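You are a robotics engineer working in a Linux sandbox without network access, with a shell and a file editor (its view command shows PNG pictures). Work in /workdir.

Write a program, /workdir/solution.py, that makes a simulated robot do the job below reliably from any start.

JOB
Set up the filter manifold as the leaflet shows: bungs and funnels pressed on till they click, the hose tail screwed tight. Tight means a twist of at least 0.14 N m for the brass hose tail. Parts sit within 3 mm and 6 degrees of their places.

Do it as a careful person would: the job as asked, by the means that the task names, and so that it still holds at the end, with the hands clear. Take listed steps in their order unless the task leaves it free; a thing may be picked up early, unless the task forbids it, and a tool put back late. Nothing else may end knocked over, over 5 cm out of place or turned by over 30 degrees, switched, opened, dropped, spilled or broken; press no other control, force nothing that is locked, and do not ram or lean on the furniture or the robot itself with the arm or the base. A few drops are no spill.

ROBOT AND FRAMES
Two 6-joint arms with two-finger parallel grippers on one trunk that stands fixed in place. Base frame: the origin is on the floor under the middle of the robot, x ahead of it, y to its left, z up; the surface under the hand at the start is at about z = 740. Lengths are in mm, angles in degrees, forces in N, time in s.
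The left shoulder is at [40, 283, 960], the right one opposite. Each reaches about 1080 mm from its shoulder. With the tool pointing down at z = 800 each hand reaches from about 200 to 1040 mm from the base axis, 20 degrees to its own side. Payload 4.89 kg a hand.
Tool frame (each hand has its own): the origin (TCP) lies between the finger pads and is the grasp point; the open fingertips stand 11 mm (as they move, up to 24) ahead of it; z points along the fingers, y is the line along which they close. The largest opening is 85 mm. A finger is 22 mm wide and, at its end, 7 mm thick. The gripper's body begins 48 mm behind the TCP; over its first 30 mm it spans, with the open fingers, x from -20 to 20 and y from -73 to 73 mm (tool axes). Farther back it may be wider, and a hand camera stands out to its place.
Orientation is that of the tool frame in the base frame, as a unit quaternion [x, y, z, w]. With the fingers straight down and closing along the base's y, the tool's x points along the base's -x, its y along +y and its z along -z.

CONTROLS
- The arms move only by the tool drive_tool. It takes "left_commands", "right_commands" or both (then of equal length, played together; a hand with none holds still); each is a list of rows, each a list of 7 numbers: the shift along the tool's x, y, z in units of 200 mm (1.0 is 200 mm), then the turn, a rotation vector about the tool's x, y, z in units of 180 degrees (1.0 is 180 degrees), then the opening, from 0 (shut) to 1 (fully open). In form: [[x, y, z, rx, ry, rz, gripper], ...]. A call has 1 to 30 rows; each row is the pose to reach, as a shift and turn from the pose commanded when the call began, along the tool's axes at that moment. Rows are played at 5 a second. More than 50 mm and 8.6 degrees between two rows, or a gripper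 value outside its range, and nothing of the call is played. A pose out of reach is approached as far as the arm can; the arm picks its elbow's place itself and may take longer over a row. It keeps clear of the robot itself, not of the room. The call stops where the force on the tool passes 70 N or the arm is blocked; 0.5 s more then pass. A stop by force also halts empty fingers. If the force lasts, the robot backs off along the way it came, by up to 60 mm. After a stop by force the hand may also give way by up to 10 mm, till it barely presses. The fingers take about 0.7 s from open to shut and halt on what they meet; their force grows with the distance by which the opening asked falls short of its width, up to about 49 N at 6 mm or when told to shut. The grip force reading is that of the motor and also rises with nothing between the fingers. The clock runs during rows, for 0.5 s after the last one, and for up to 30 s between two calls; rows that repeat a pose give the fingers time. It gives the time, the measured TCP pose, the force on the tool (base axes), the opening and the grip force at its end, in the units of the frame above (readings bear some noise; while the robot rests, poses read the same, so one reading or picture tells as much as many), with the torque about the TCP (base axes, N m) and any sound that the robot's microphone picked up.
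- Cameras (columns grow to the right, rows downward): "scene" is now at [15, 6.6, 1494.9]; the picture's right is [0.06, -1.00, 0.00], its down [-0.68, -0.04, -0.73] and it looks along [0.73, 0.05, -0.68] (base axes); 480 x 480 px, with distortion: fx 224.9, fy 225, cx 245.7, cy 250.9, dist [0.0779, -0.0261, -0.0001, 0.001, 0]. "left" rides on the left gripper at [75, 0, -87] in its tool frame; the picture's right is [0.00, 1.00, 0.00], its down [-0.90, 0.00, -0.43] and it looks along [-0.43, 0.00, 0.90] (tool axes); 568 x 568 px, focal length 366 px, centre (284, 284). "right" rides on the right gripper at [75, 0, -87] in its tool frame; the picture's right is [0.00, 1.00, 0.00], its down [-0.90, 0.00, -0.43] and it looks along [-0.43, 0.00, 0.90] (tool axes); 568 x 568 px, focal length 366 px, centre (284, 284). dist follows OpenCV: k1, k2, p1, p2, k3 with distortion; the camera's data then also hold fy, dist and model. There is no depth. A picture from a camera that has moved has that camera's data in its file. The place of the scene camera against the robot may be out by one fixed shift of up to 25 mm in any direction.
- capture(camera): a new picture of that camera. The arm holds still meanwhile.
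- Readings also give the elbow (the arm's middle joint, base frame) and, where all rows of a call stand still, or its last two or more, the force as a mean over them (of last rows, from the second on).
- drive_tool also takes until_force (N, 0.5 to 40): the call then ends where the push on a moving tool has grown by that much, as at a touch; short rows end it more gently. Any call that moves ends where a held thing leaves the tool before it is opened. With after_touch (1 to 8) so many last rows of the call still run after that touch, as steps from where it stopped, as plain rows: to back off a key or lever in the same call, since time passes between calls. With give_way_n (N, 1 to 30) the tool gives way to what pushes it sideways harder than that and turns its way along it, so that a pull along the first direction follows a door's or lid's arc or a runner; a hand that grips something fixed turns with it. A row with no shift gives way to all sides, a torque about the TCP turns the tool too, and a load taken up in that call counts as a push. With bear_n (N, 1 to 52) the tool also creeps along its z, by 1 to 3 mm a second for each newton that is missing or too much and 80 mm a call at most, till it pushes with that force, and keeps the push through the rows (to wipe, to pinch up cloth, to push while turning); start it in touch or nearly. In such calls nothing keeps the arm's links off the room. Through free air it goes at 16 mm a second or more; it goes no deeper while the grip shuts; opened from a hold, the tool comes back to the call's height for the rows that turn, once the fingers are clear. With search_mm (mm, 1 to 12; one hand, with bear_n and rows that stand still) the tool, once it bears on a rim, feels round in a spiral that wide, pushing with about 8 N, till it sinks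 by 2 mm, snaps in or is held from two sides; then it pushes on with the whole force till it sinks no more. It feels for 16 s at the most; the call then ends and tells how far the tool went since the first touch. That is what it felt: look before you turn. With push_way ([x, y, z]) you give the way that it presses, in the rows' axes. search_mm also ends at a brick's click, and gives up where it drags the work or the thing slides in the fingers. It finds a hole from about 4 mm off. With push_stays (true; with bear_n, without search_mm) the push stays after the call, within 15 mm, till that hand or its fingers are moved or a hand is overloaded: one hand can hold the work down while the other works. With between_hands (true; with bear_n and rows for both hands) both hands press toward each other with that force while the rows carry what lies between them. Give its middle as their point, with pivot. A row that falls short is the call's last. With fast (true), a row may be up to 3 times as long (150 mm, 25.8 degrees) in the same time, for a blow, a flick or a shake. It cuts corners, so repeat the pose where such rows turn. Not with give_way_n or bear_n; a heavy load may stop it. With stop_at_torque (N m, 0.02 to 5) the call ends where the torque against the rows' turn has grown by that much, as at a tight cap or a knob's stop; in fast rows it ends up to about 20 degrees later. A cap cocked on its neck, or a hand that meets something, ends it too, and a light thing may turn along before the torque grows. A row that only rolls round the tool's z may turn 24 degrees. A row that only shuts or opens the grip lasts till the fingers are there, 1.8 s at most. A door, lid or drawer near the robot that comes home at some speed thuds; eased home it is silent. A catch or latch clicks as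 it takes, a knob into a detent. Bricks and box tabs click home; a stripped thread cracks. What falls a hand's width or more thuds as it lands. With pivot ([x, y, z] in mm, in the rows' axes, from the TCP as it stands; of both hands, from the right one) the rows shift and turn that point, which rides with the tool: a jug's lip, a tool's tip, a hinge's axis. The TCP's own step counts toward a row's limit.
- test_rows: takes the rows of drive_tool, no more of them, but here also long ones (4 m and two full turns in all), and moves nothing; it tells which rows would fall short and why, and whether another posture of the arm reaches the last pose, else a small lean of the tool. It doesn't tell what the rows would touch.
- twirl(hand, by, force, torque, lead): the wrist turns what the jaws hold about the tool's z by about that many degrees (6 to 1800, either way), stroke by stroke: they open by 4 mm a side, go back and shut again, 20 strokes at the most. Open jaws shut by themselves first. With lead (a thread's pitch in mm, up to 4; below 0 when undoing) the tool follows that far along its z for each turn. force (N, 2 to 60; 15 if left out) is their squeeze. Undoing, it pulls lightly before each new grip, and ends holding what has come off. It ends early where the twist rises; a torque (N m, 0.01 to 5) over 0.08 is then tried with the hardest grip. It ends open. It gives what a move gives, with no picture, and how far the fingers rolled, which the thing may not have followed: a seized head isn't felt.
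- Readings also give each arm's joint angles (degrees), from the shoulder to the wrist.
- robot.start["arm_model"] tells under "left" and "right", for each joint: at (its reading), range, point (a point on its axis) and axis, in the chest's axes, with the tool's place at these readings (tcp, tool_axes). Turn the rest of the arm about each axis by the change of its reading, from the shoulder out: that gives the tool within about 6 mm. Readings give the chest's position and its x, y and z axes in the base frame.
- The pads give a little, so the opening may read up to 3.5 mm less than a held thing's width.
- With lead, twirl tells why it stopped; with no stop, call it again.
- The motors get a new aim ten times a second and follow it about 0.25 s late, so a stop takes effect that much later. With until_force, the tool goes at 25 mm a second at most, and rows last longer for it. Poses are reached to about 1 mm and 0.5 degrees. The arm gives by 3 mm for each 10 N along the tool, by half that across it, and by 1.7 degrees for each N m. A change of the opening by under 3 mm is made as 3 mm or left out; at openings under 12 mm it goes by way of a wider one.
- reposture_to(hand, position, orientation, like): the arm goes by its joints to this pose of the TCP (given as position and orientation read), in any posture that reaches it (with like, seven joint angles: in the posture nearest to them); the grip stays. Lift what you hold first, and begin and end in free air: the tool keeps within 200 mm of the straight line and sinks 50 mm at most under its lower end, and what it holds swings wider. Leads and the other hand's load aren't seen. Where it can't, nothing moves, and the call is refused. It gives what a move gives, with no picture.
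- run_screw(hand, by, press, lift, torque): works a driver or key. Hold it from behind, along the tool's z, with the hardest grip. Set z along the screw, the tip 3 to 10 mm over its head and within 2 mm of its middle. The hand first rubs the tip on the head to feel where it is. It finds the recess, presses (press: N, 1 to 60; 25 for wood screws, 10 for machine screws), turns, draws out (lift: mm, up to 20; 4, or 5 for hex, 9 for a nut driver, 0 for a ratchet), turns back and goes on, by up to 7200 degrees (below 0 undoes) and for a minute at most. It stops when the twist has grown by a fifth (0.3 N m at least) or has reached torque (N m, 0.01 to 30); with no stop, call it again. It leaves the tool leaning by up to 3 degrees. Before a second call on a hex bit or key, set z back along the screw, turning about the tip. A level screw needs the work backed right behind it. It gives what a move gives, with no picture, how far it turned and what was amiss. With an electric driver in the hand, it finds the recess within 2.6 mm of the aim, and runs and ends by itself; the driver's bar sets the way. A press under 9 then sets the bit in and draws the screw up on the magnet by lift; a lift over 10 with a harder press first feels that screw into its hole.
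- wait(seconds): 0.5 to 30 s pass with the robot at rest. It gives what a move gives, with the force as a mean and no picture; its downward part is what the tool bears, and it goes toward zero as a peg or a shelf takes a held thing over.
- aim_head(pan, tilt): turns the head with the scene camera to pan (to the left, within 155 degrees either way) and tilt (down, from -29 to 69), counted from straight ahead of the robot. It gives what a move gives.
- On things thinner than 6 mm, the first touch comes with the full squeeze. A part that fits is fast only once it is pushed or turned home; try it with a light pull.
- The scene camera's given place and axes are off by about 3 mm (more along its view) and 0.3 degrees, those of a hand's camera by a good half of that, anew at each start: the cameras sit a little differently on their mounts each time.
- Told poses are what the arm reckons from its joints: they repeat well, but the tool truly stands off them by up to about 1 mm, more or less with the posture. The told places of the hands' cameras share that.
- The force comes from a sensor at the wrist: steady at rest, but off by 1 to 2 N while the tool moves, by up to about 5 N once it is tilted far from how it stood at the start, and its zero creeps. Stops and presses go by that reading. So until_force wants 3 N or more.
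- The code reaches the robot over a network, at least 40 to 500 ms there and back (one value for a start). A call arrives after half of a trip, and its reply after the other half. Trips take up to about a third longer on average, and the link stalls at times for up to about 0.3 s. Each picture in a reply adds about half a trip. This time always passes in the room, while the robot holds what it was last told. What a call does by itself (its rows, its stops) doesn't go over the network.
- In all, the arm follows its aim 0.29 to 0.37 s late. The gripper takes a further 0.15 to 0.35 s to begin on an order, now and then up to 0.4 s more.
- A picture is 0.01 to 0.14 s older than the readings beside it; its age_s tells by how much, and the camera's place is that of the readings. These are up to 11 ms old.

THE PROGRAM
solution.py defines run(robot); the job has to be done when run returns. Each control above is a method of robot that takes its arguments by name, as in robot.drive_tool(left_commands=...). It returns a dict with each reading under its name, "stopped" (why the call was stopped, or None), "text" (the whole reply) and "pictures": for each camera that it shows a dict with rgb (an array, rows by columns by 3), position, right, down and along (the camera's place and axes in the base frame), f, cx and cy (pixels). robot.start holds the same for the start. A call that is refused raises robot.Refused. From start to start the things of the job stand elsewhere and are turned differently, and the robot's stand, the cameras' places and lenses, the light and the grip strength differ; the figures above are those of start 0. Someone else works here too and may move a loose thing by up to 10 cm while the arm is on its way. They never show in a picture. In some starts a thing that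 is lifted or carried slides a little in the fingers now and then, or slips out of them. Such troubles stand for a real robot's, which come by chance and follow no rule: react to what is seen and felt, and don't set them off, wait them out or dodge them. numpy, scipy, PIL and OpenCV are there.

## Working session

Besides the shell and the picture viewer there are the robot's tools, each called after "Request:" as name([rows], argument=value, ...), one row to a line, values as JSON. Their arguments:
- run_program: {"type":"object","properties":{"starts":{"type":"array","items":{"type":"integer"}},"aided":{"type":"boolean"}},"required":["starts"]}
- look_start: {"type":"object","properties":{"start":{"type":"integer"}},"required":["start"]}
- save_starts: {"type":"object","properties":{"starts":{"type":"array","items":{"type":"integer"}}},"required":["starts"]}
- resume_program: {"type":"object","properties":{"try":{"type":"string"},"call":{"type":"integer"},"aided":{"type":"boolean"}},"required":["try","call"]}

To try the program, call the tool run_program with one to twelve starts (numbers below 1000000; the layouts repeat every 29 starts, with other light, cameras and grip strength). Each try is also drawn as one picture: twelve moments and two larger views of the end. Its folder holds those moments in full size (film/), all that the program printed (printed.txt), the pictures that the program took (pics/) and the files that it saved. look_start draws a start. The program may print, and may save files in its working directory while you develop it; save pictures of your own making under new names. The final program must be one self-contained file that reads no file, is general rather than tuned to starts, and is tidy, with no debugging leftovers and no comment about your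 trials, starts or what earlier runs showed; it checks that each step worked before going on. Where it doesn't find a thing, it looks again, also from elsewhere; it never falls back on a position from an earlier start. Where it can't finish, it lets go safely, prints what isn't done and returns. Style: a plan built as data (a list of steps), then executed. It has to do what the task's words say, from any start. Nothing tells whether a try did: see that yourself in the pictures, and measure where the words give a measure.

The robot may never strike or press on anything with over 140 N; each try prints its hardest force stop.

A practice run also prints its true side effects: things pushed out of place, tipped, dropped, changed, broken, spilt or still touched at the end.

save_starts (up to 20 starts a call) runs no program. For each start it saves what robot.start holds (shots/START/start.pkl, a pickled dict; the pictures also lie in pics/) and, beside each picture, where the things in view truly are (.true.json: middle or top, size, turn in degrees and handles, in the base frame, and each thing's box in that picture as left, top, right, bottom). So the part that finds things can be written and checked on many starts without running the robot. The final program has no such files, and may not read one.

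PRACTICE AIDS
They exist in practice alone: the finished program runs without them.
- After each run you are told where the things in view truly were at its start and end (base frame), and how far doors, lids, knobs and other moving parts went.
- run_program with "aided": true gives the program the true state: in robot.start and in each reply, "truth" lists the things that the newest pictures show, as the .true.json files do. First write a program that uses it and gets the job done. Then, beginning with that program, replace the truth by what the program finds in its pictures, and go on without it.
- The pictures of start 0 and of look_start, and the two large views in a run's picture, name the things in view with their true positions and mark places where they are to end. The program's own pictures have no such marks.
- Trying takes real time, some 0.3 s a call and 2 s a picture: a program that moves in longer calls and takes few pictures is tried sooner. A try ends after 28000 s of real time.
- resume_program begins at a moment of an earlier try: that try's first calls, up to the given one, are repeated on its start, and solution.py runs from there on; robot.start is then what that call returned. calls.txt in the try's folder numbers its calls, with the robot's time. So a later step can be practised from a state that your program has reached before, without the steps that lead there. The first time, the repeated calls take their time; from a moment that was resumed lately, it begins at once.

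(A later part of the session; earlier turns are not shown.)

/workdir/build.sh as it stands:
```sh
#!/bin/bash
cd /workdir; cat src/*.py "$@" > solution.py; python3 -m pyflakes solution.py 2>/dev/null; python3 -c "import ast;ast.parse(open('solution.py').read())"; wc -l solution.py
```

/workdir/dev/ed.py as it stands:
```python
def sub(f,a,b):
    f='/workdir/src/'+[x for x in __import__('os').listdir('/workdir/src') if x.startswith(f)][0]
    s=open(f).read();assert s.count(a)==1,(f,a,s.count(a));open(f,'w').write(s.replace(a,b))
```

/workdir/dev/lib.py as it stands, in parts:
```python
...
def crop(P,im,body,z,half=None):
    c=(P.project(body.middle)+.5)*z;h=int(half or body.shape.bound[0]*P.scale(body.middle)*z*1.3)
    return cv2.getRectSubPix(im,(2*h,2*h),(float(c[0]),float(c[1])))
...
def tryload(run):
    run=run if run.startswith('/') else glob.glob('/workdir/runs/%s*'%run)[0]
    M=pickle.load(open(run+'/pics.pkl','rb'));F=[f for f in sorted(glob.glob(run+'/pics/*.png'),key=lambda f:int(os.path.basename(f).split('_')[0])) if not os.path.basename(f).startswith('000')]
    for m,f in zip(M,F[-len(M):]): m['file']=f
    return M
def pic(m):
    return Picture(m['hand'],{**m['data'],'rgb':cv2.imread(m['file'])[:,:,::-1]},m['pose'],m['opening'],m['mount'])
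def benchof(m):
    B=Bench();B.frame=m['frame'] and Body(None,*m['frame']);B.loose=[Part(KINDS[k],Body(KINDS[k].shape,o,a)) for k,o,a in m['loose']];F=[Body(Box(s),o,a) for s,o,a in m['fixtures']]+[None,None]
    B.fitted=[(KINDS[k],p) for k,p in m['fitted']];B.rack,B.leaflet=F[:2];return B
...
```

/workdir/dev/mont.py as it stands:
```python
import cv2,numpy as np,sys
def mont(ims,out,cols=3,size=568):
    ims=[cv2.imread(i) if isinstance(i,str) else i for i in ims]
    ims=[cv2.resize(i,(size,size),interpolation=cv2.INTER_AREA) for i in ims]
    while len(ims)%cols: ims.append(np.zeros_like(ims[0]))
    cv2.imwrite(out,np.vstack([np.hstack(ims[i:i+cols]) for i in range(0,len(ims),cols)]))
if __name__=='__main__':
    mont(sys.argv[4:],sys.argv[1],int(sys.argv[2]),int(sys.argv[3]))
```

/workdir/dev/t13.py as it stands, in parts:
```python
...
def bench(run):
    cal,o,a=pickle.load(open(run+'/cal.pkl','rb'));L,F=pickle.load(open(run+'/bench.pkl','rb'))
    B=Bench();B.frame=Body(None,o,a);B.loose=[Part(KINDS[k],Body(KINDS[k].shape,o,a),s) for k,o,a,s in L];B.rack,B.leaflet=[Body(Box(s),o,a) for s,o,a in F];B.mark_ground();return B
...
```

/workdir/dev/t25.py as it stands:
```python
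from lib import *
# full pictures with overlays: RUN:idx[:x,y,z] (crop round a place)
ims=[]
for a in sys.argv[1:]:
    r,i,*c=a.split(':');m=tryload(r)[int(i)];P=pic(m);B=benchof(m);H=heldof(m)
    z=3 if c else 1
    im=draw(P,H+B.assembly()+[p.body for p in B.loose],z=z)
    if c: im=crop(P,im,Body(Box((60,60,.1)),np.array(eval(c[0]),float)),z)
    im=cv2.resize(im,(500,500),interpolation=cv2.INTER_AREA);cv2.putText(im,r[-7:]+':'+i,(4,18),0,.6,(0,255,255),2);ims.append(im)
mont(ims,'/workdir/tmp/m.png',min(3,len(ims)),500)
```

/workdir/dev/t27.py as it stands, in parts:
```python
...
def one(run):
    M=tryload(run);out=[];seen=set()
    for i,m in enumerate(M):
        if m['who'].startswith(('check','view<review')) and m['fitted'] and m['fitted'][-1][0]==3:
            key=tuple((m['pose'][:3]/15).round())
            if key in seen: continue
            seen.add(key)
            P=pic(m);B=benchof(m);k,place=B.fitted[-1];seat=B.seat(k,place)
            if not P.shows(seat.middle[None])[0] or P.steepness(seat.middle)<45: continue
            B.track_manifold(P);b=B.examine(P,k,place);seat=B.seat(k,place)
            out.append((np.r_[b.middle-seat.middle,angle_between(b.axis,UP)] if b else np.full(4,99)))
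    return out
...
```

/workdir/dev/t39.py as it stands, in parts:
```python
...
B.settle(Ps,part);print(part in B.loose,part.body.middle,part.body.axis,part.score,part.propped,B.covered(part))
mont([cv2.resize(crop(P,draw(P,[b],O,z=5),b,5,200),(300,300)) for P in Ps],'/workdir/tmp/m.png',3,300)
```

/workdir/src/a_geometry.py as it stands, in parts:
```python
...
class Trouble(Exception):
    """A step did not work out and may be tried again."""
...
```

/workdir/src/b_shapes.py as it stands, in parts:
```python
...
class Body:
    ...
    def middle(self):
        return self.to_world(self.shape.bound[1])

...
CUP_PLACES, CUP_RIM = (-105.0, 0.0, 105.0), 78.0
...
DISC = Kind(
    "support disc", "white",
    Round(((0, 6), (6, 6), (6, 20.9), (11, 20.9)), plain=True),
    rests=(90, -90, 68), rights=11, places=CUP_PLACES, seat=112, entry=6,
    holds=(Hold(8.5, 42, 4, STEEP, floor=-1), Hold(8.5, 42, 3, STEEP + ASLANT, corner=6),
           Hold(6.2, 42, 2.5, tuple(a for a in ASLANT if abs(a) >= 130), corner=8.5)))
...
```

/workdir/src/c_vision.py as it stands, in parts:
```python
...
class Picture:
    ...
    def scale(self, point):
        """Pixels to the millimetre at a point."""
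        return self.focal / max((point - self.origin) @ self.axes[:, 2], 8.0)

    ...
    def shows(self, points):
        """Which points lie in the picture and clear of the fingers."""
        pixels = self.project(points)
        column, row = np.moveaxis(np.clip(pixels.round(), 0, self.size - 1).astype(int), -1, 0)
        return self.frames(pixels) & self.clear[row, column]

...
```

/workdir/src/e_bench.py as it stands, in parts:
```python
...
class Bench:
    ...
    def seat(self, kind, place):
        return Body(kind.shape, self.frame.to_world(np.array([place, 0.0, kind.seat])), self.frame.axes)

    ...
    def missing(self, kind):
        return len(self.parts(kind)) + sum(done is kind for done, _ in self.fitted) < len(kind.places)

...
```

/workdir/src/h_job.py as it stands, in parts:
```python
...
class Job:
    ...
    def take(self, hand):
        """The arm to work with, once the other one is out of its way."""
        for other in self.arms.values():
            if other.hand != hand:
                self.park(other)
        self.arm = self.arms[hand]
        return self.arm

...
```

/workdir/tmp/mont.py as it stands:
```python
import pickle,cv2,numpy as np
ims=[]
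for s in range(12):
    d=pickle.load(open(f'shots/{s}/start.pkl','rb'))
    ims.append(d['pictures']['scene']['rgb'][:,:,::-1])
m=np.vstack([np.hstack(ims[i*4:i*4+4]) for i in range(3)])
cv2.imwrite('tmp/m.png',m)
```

```bash
cd /workdir/dev && cat > t40.py <<'EOF'
from lib import *
# the last check picture of each disc
ims=[]
for run in sorted(glob.glob('/workdir/runs/%s*'%sys.argv[1])):
    M=tryload(run)
    for place in CUP_PLACES:
        C=[m for m in M if (3,place) in m['fitted'] and (4,place) not in m['fitted'] and not m['load'] and m['who'].startswith(('check','view<review'))]
        best=None
        for m in C:
            P=pic(m);B=benchof(m);s=B.seat(DISC,place)
            if P.shows(s.middle[None])[0] and (best is None or P.scale(s.middle)>best[0]): best=(P.scale(s.middle),P,s)
        _,P,s=best
        im=cv2.resize(P.rgb[:,:,::-1],None,fx=2,fy=2,interpolation=cv2.INTER_CUBIC)
        im=cv2.resize(crop(P,im,s,2),(160,160),interpolation=cv2.INTER_AREA);cv2.putText(im,run[-3:],(2,14),0,.5,(0,255,255),1);ims.append(im)
mont(ims,'/workdir/tmp/m.png',9,160)
EOF
python t40.py 023
```

```text
(no output)
```

View /workdir/tmp/m.png

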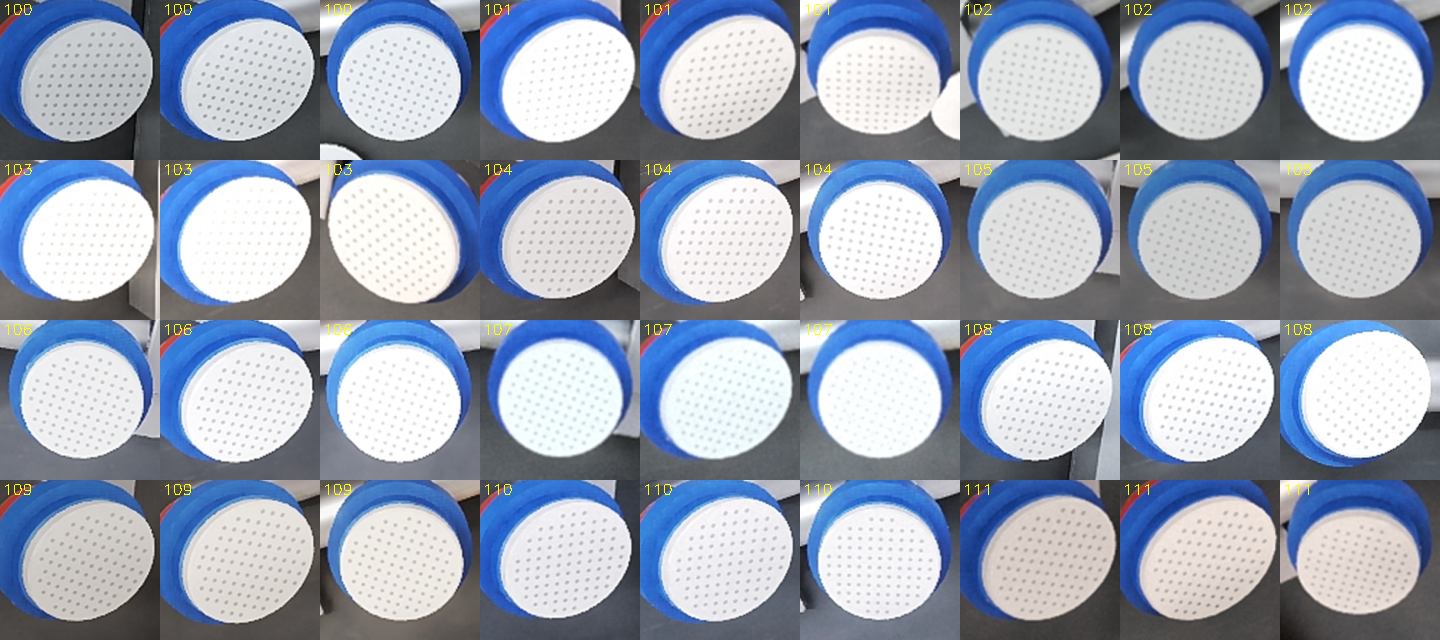

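```bash
cd /workdir && grep -n -E "=====|!!!!!|--- pick|\+\+\+|thud|confirm.*False" runs/023_start108/log.txt | cut -c1-200 | sed -n 1,200p | awk -F: '$1>330 || $1<70'
```

```text
32:  31   67.5 --- pick hose tail [533.9 -52.2 751.4] [ 0.1 -1.   0. ] left 31 [535.1 -76.3 767.1 -84.2  -0.8  40. ] [561.5 -77.2 784.1 -30.   43.3 -25. ] False
39:  36   94.5       confirm hose tail [533.9 -52.4 751.4] False sup 0.07 n 0 ch [  5.    1.3  -0.    0.    0.  176.5] 
40:  36   94.5 !!!!! Trouble the hose tail is not between the fingers
41:  36   94.5 +++ recover
67:  59  136.7 --- pick hose tail [ 546.6 -117.4  749.5] [ 0.  -1.  -0.2] right 7 [ 546.6 -119.3  768.4  -89.6   -0.2   42. ] [ 706.7 -160.   768.6   -0.    38.     0. ] False
344: 230  554.7 --- pick support disc [827.5 498.4 776.5] [0. 0. 1.] left 8.5 [827.5 498.4 797.4  20.    0.    0. ] [730.9 101.8 878.4 -17.7   0.   -0. ] True
369: 244  581.7 --- pick funnel [854.9 169.6 766.9] [0.9 0.5 0. ] left 36 [860.5 177.9 779.3  24.4 -16.  -30.1] [615. 190. 792.  -0.  45.   0.] False
390: 258  610.0 --- pick funnel [616.2 190.1 774. ] [0. 0. 1.] left 50 [616.2 190.1 795.6  -9.4   0.   -0. ] [721.7 311.7 905.6   2.3   0.    0. ] True
419: 276  642.3 --- pick funnel [861.5 -17.4 766.9] [ 0.8 -0.6  0. ] right 36 [864.9 -28.  778.3 -28.5  -7.4  39.4] [592.9 232.9 792.   45.   31.8  31.8] False
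442: 292  679.3 --- pick funnel [594.1 233.7 774. ] [0. 0. 1.] left 50 [594.1 233.7 795.6  -5.8   0.   -0. ] [726.8 206.6 905.6 -17.7   0.   -0. ] True
447: 296  691.9       confirm funnel [594.1 233.7 774. ] False sup 0.28 n 0 ch [1.9 4.9 0.2 0.  0.  0. ] 
448: 296  691.9 !!!!! Trouble the funnel is not where it was
449: 296  691.9 +++ recover
487: 325  740.2 --- pick funnel [598.7 240.8 774. ] [0. 0. 1.] left 50 [598.7 240.8 795.6  -0.    0.    0. ] [724.9 206.5 905.6 -17.5   0.   -0. ] True
518: 345  785.9 --- pick funnel [669.4 -60.6 766.9] [1.  0.3 0. ] left 40 [677.9 -58.1 772.2  16.3 -27.2  -8. ] [572.4 190.  789.5  -0.   45.    0. ] False
539: 359  814.1 --- pick funnel [566.6 189.8 774. ] [0. 0. 1.] left 50 [566.6 189.8 795.6  -9.9   0.   -0. ] [730.7 101.9 905.6 -17.6   0.   -0. ] True
542: 361  817.7       confirm funnel [566.6 189.8 774. ] False sup 0.25 n 0 ch [-3.5  1.3  0.   0.   0.   0. ] 
543: 361  817.7 !!!!! Trouble the funnel is not where it was
544: 361  817.7 +++ recover
581: 390  868.3 --- pick funnel [553.4 189.  774. ] [0. 0. 1.] right 50 [553.4 189.  795.6  40.    0.    0. ] [729.5 101.8 905.6  32.4   0.    0. ] True
610: 408  905.1 --- pick lid [564.9  40.8 753. ] [0. 0. 1.] left 18 [564.9  40.8 776.2 -20.    0.   -0. ] [722.6 310.3 947.2   1.9   0.    0. ] True
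636: 423  940.4 --- pick lid [ 620.1 -172.5  753. ] [0. 0. 1.] left 18 [ 620.1 -172.5  776.2  -40.     0.    -0. ] [727.2 206.1 947.2  -7.7   0.   -0. ] True
649: 432  959.5 !!!!! Trouble the part has left the fingers
650: 432  959.5 +++ recover
687: 461 1009.7 --- pick lid [ 615.9 -137.   753. ] [0. 0. 1.] left 18 [ 615.9 -137.   776.2  -40.     0.    -0. ] [725.4 206.6 947.2  -7.6   0.   -0. ] True
701: 471 1040.6 !!!!! Trouble the part has left the fingers
702: 471 1040.6 +++ recover
739: 500 1089.7 --- pick lid [579.3 122.  753. ] [0. 0. 1.] left 18 [579.3 122.  776.2 -20.    0.   -0. ] [725.4 206.5 947.2  -7.6   0.   -0. ] True
751: 509 1114.3    l move<travel<insert 15  [653.1 165.  989.5 -13.8  -0.   -0.2] F [0.2, 0.1, 0.1] o 0.0 g 44.6 the held thing left the tool; the comman {'heard': 'thud'}
752: 509 1114.3 !!!!! Trouble the part has left the fingers
753: 509 1114.3 +++ recover
790: 538 1160.4 --- pick lid [603.8 139.3 753. ] [0. 0. 1.] left 18 [603.8 139.3 776.2 -10.    0.   -0. ] [725.1 206.5 947.2  -7.5   0.   -0. ] True
816: 553 1196.6 --- pick lid [ 827.4 -203.4  753. ] [0. 0. 1.] right 18 [ 825.9 -203.7  776.1   10.     4.9    0.9] [729.4 100.7 947.1  32.3   4.2   2.7] True
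859: 577 1249.6 ===== lid 105.0
```

```bash
cd /workdir && sed -n 428,450p runs/023_start108/log.txt | cut -c1-200; sed -n 526,545p runs/023_start108/log.txt | cut -c1-200
```

```text
 283  663.4    r set_opening<pick<carry 3  [863.5 -29.8 778.4 -28.6  -7.2  39.5] F [-1.5, 0.1, 0.0] o 53.5 g 54.9  
 284  663.4    r PICTURE 93 pick<carry
 284  663.4       note sup 0.72 n 293 ch [-0.9 -1.1 -0.2  0.2  0.2 -0.6] at [ 0.7 -1.4 14.4] 
 285  665.3    r move<pick<carry 2  [863.3 -29.9 822.3 -28.7  -7.   39.6] F [-1.7, -0.5, -1.2] o 53.5 g 54.6  
 286  671.1    r move<travel<stage 22  [592.7 232.5 836.9  44.9  31.7  31.8] F [-1.4, -0.5, -0.2] o 53.5 g 54.3  
 287  671.1    r PICTURE 94 stage<carry
 287  671.1       load sup 0.66 n 0 ch [-0.8 -0.2 -0.2  0.   0.   0.2] True 
 287  671.1       lower to [592.5 234.6 792.1  45.6  32.1  31.4]
 288  673.9    r move<lower<set_down 3  [592.4 234.6 804.7  45.6  32.   31.7] F [-1.0, -0.2, -0.4] o 53.5 g 54.3  
 289  675.8    r feel<lower<set_down 5 {'until_force': 4} [592.7 234.6 793.2  45.9  32.   31.4] F [-1.1, -0.4, 0.1] o 53.5 g 54.5 the force on the tool changed by as much 
 289  675.8       lowered: off [ 0.2  0.   1.1  0.3 -0.   0. ]
 290  677.9    r set_opening<withdraw<set_down 3  [592.7 234.6 793.3  45.9  32.1  31.5] F [-1.1, -0.2, 0.0] o 76.0 g 0.1  
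 291  679.3    r withdraw<set_down<stage 2  [557.  199.4 842.1  45.7  32.2  31.6] F [-1.1, -0.3, -0.4] o 76.0 g 0.1  
 292  679.3    r PICTURE 95 set_down<stage<carry
 292  679.3 --- pick funnel [594.1 233.7 774. ] [0. 0. 1.] left 50 [594.1 233.7 795.6  -5.8   0.   -0. ] [726.8 206.6 905.6 -17.7   0.   -0. ] True
 293  686.0    r move<travel<park 22  [ 465.4 -402.9 1006.5   -0.2    0.2   -0. ] F [0.5, 0.5, -1.4] o 76.0 g 0.1  
 294  688.5    r move<travel<park 8  [ 376.8 -638.5 1083.5   -0.2    0.1   -0.2] F [0.8, 0.5, -1.1] o 76.0 g 0.1  
 295  691.9    l move<travel<approach 12  [594.9 233.6 864.5  -5.6   0.    0.6] F [0.2, -0.1, 0.1] o 76.8 g 0.0  
 296  691.9    l PICTURE 96 approach<carry
 296  691.9       confirm funnel [594.1 233.7 774. ] False sup 0.28 n 0 ch [1.9 4.9 0.2 0.  0.  0. ] 
 296  691.9 !!!!! Trouble the funnel is not where it was
 296  691.9 +++ recover
 297  694.6    l set_opening<withdraw<free_hand 3  [595.5 234.4 863.9  -5.6   0.1   0.2] F [-0.1, 0.0, 0.0] o 85.2 g 0.1  
 351  800.4    l PICTURE 117 pick<carry
 351  800.4       note sup 0.62 n 342 ch [-0.3 -0.2  0.5  0.  -0.1  0.4] at [ 0.7 -0.   5.3] 
 352  802.4    l move<pick<carry 2  [680.1 -56.5 816.6  16.8 -27.1  -8. ] F [-1.7, -0.2, -1.0] o 54.4 g 54.5  
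 353  806.0    l move<travel<stage 10  [572.2 190.4 834.6   0.1  45.3  -0.1] F [1.7, -1.9, 1.0] o 54.4 g 54.9  
 354  806.0    l PICTURE 118 stage<carry
 354  806.0       load sup 0.66 n 0 ch [ 0.8  0.1 -1.4  0.   0.   0.3] True 
 354  806.0       lower to [572.5 189.9 791.   -0.2  45.1   0.2]
 355  808.6    l move<lower<set_down 3  [572.7 190.  802.3  -0.1  45.2   0.3] F [1.2, -1.6, 0.7] o 54.4 g 55.4  
 356  810.6    l feel<lower<set_down 5 {'until_force': 4} [572.9 189.7 791.   -0.1  45.1   0.3] F [1.8, -1.5, 1.7] o 54.4 g 54.3 the force on the tool changed by as much 
 356  810.6       lowered: off [ 0.4 -0.2  0.   0.1  0.1  0.1]
 357  812.7    l set_opening<withdraw<set_down 3  [572.8 189.8 791.1  -0.6  45.2  -0.1] F [1.8, -1.2, 1.3] o 76.8 g 0.0  
 358  814.1    l withdraw<set_down<stage 2  [523.5 190.  840.3  -0.6  45.2  -0.1] F [1.7, -1.4, 1.4] o 76.8 g 0.1  
 359  814.1    l PICTURE 119 set_down<stage<carry
 359  814.1 --- pick funnel [566.6 189.8 774. ] [0. 0. 1.] left 50 [566.6 189.8 795.6  -9.9   0.   -0. ] [730.7 101.9 905.6 -17.6   0.   -0. ] True
 360  817.7    l move<travel<approach 7  [566.1 188.8 866.2 -10.   -0.2   0.4] F [-0.2, 0.3, 0.2] o 76.8 g 0.0  
 361  817.7    l PICTURE 120 approach<carry
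 361  817.7       confirm funnel [566.6 189.8 774. ] False sup 0.25 n 0 ch [-3.5  1.3  0.   0.   0.   0. ] 
 361  817.7 !!!!! Trouble the funnel is not where it was
 361  817.7 +++ recover
 362  820.8    l set_opening<withdraw<free_hand 3  [566.1 188.8 866.  -10.   -0.1   0.4] F [-0.3, 0.4, 0.2] o 85.2 g 0.0  
```

```bash
cd /workdir/dev && python t25.py 023_start108:95 023_start108:96 023_start108:97 023_start108:119 023_start108:120 023_start108:121
```

```text
(no output)
```

View /workdir/tmp/m.png

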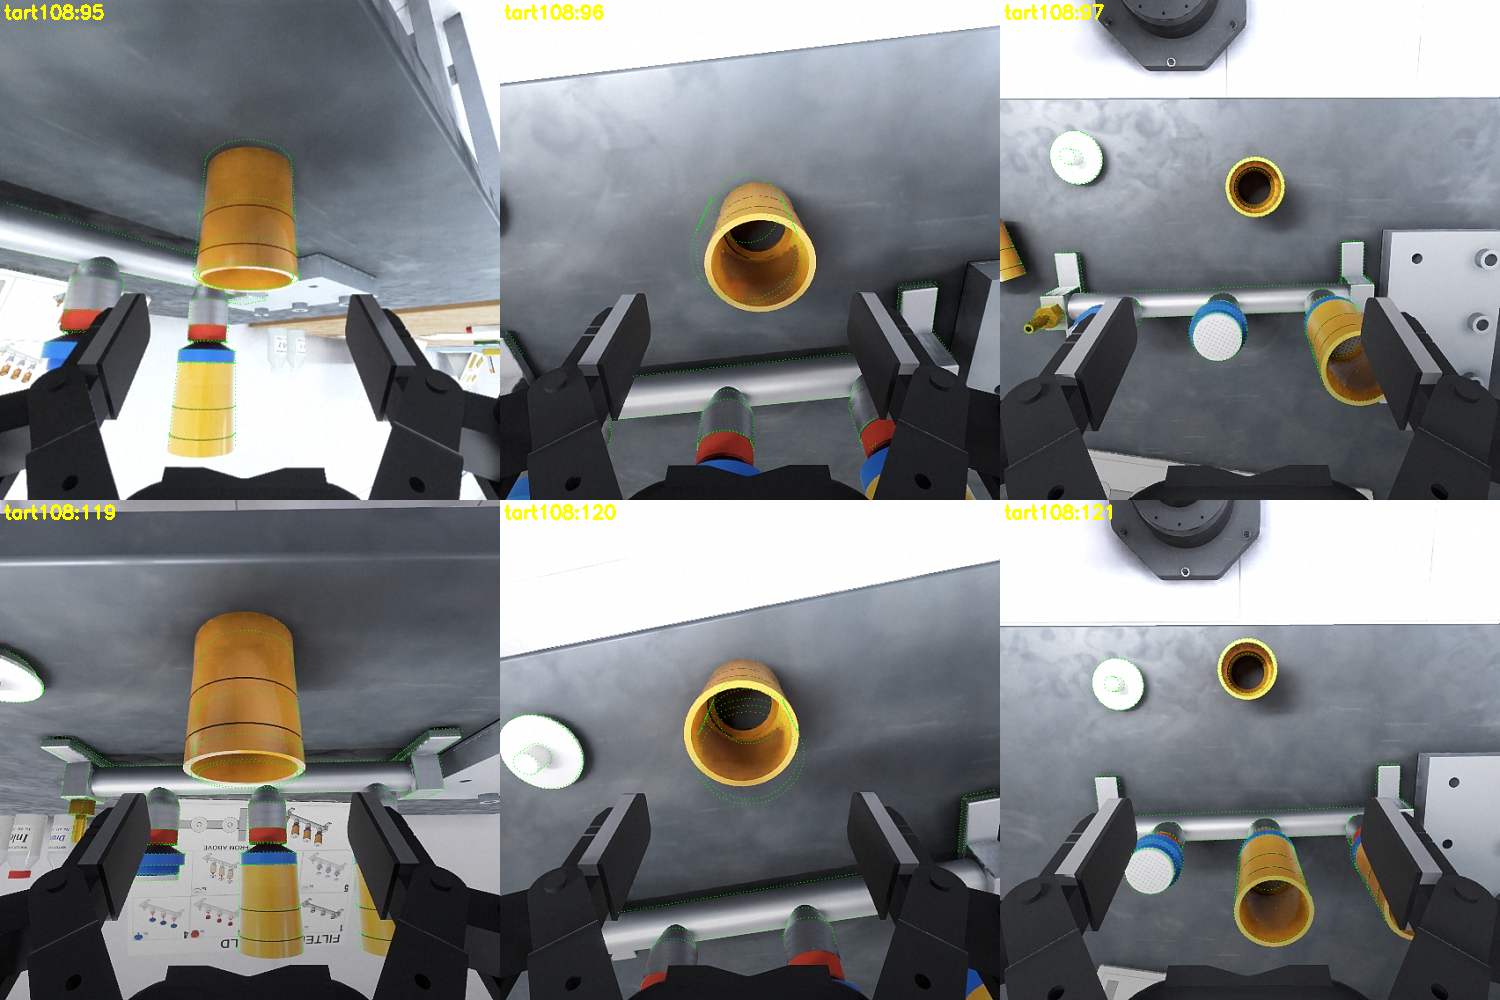

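```bash
cd /workdir && cp -r src tmp/src_023 && cd dev && python - <<'EOF'
from ed import sub
sub('h','''    def approach(self, part, leg):''','''    def gone(self, part):
        """Whether a part has left its place; that is a trouble unless it has been seen elsewhere."""
        if part not in self.bench.loose and self.bench.missing(part.kind):
            raise Trouble(f"the {part.kind.name} is not where it was")
        return part not in self.bench.loose

    def approach(self, part, leg):''')
sub('h','''            if part not in bench.loose:
                raise Trouble(f"the {part.kind.name} is not where it was")
        arm = self.take(leg.hand)''','''            if self.gone(part):
                return False
        arm = self.take(leg.hand)''')
sub('h','''        if part not in bench.loose:
            raise Trouble(f"the {part.kind.name} is not where it was")
        pose, others =''','''        if self.gone(part):
            return False
        pose, others =''')
EOF
cd .. && ./build.sh dev/trace.py
```

```text
2077 solution.py
```

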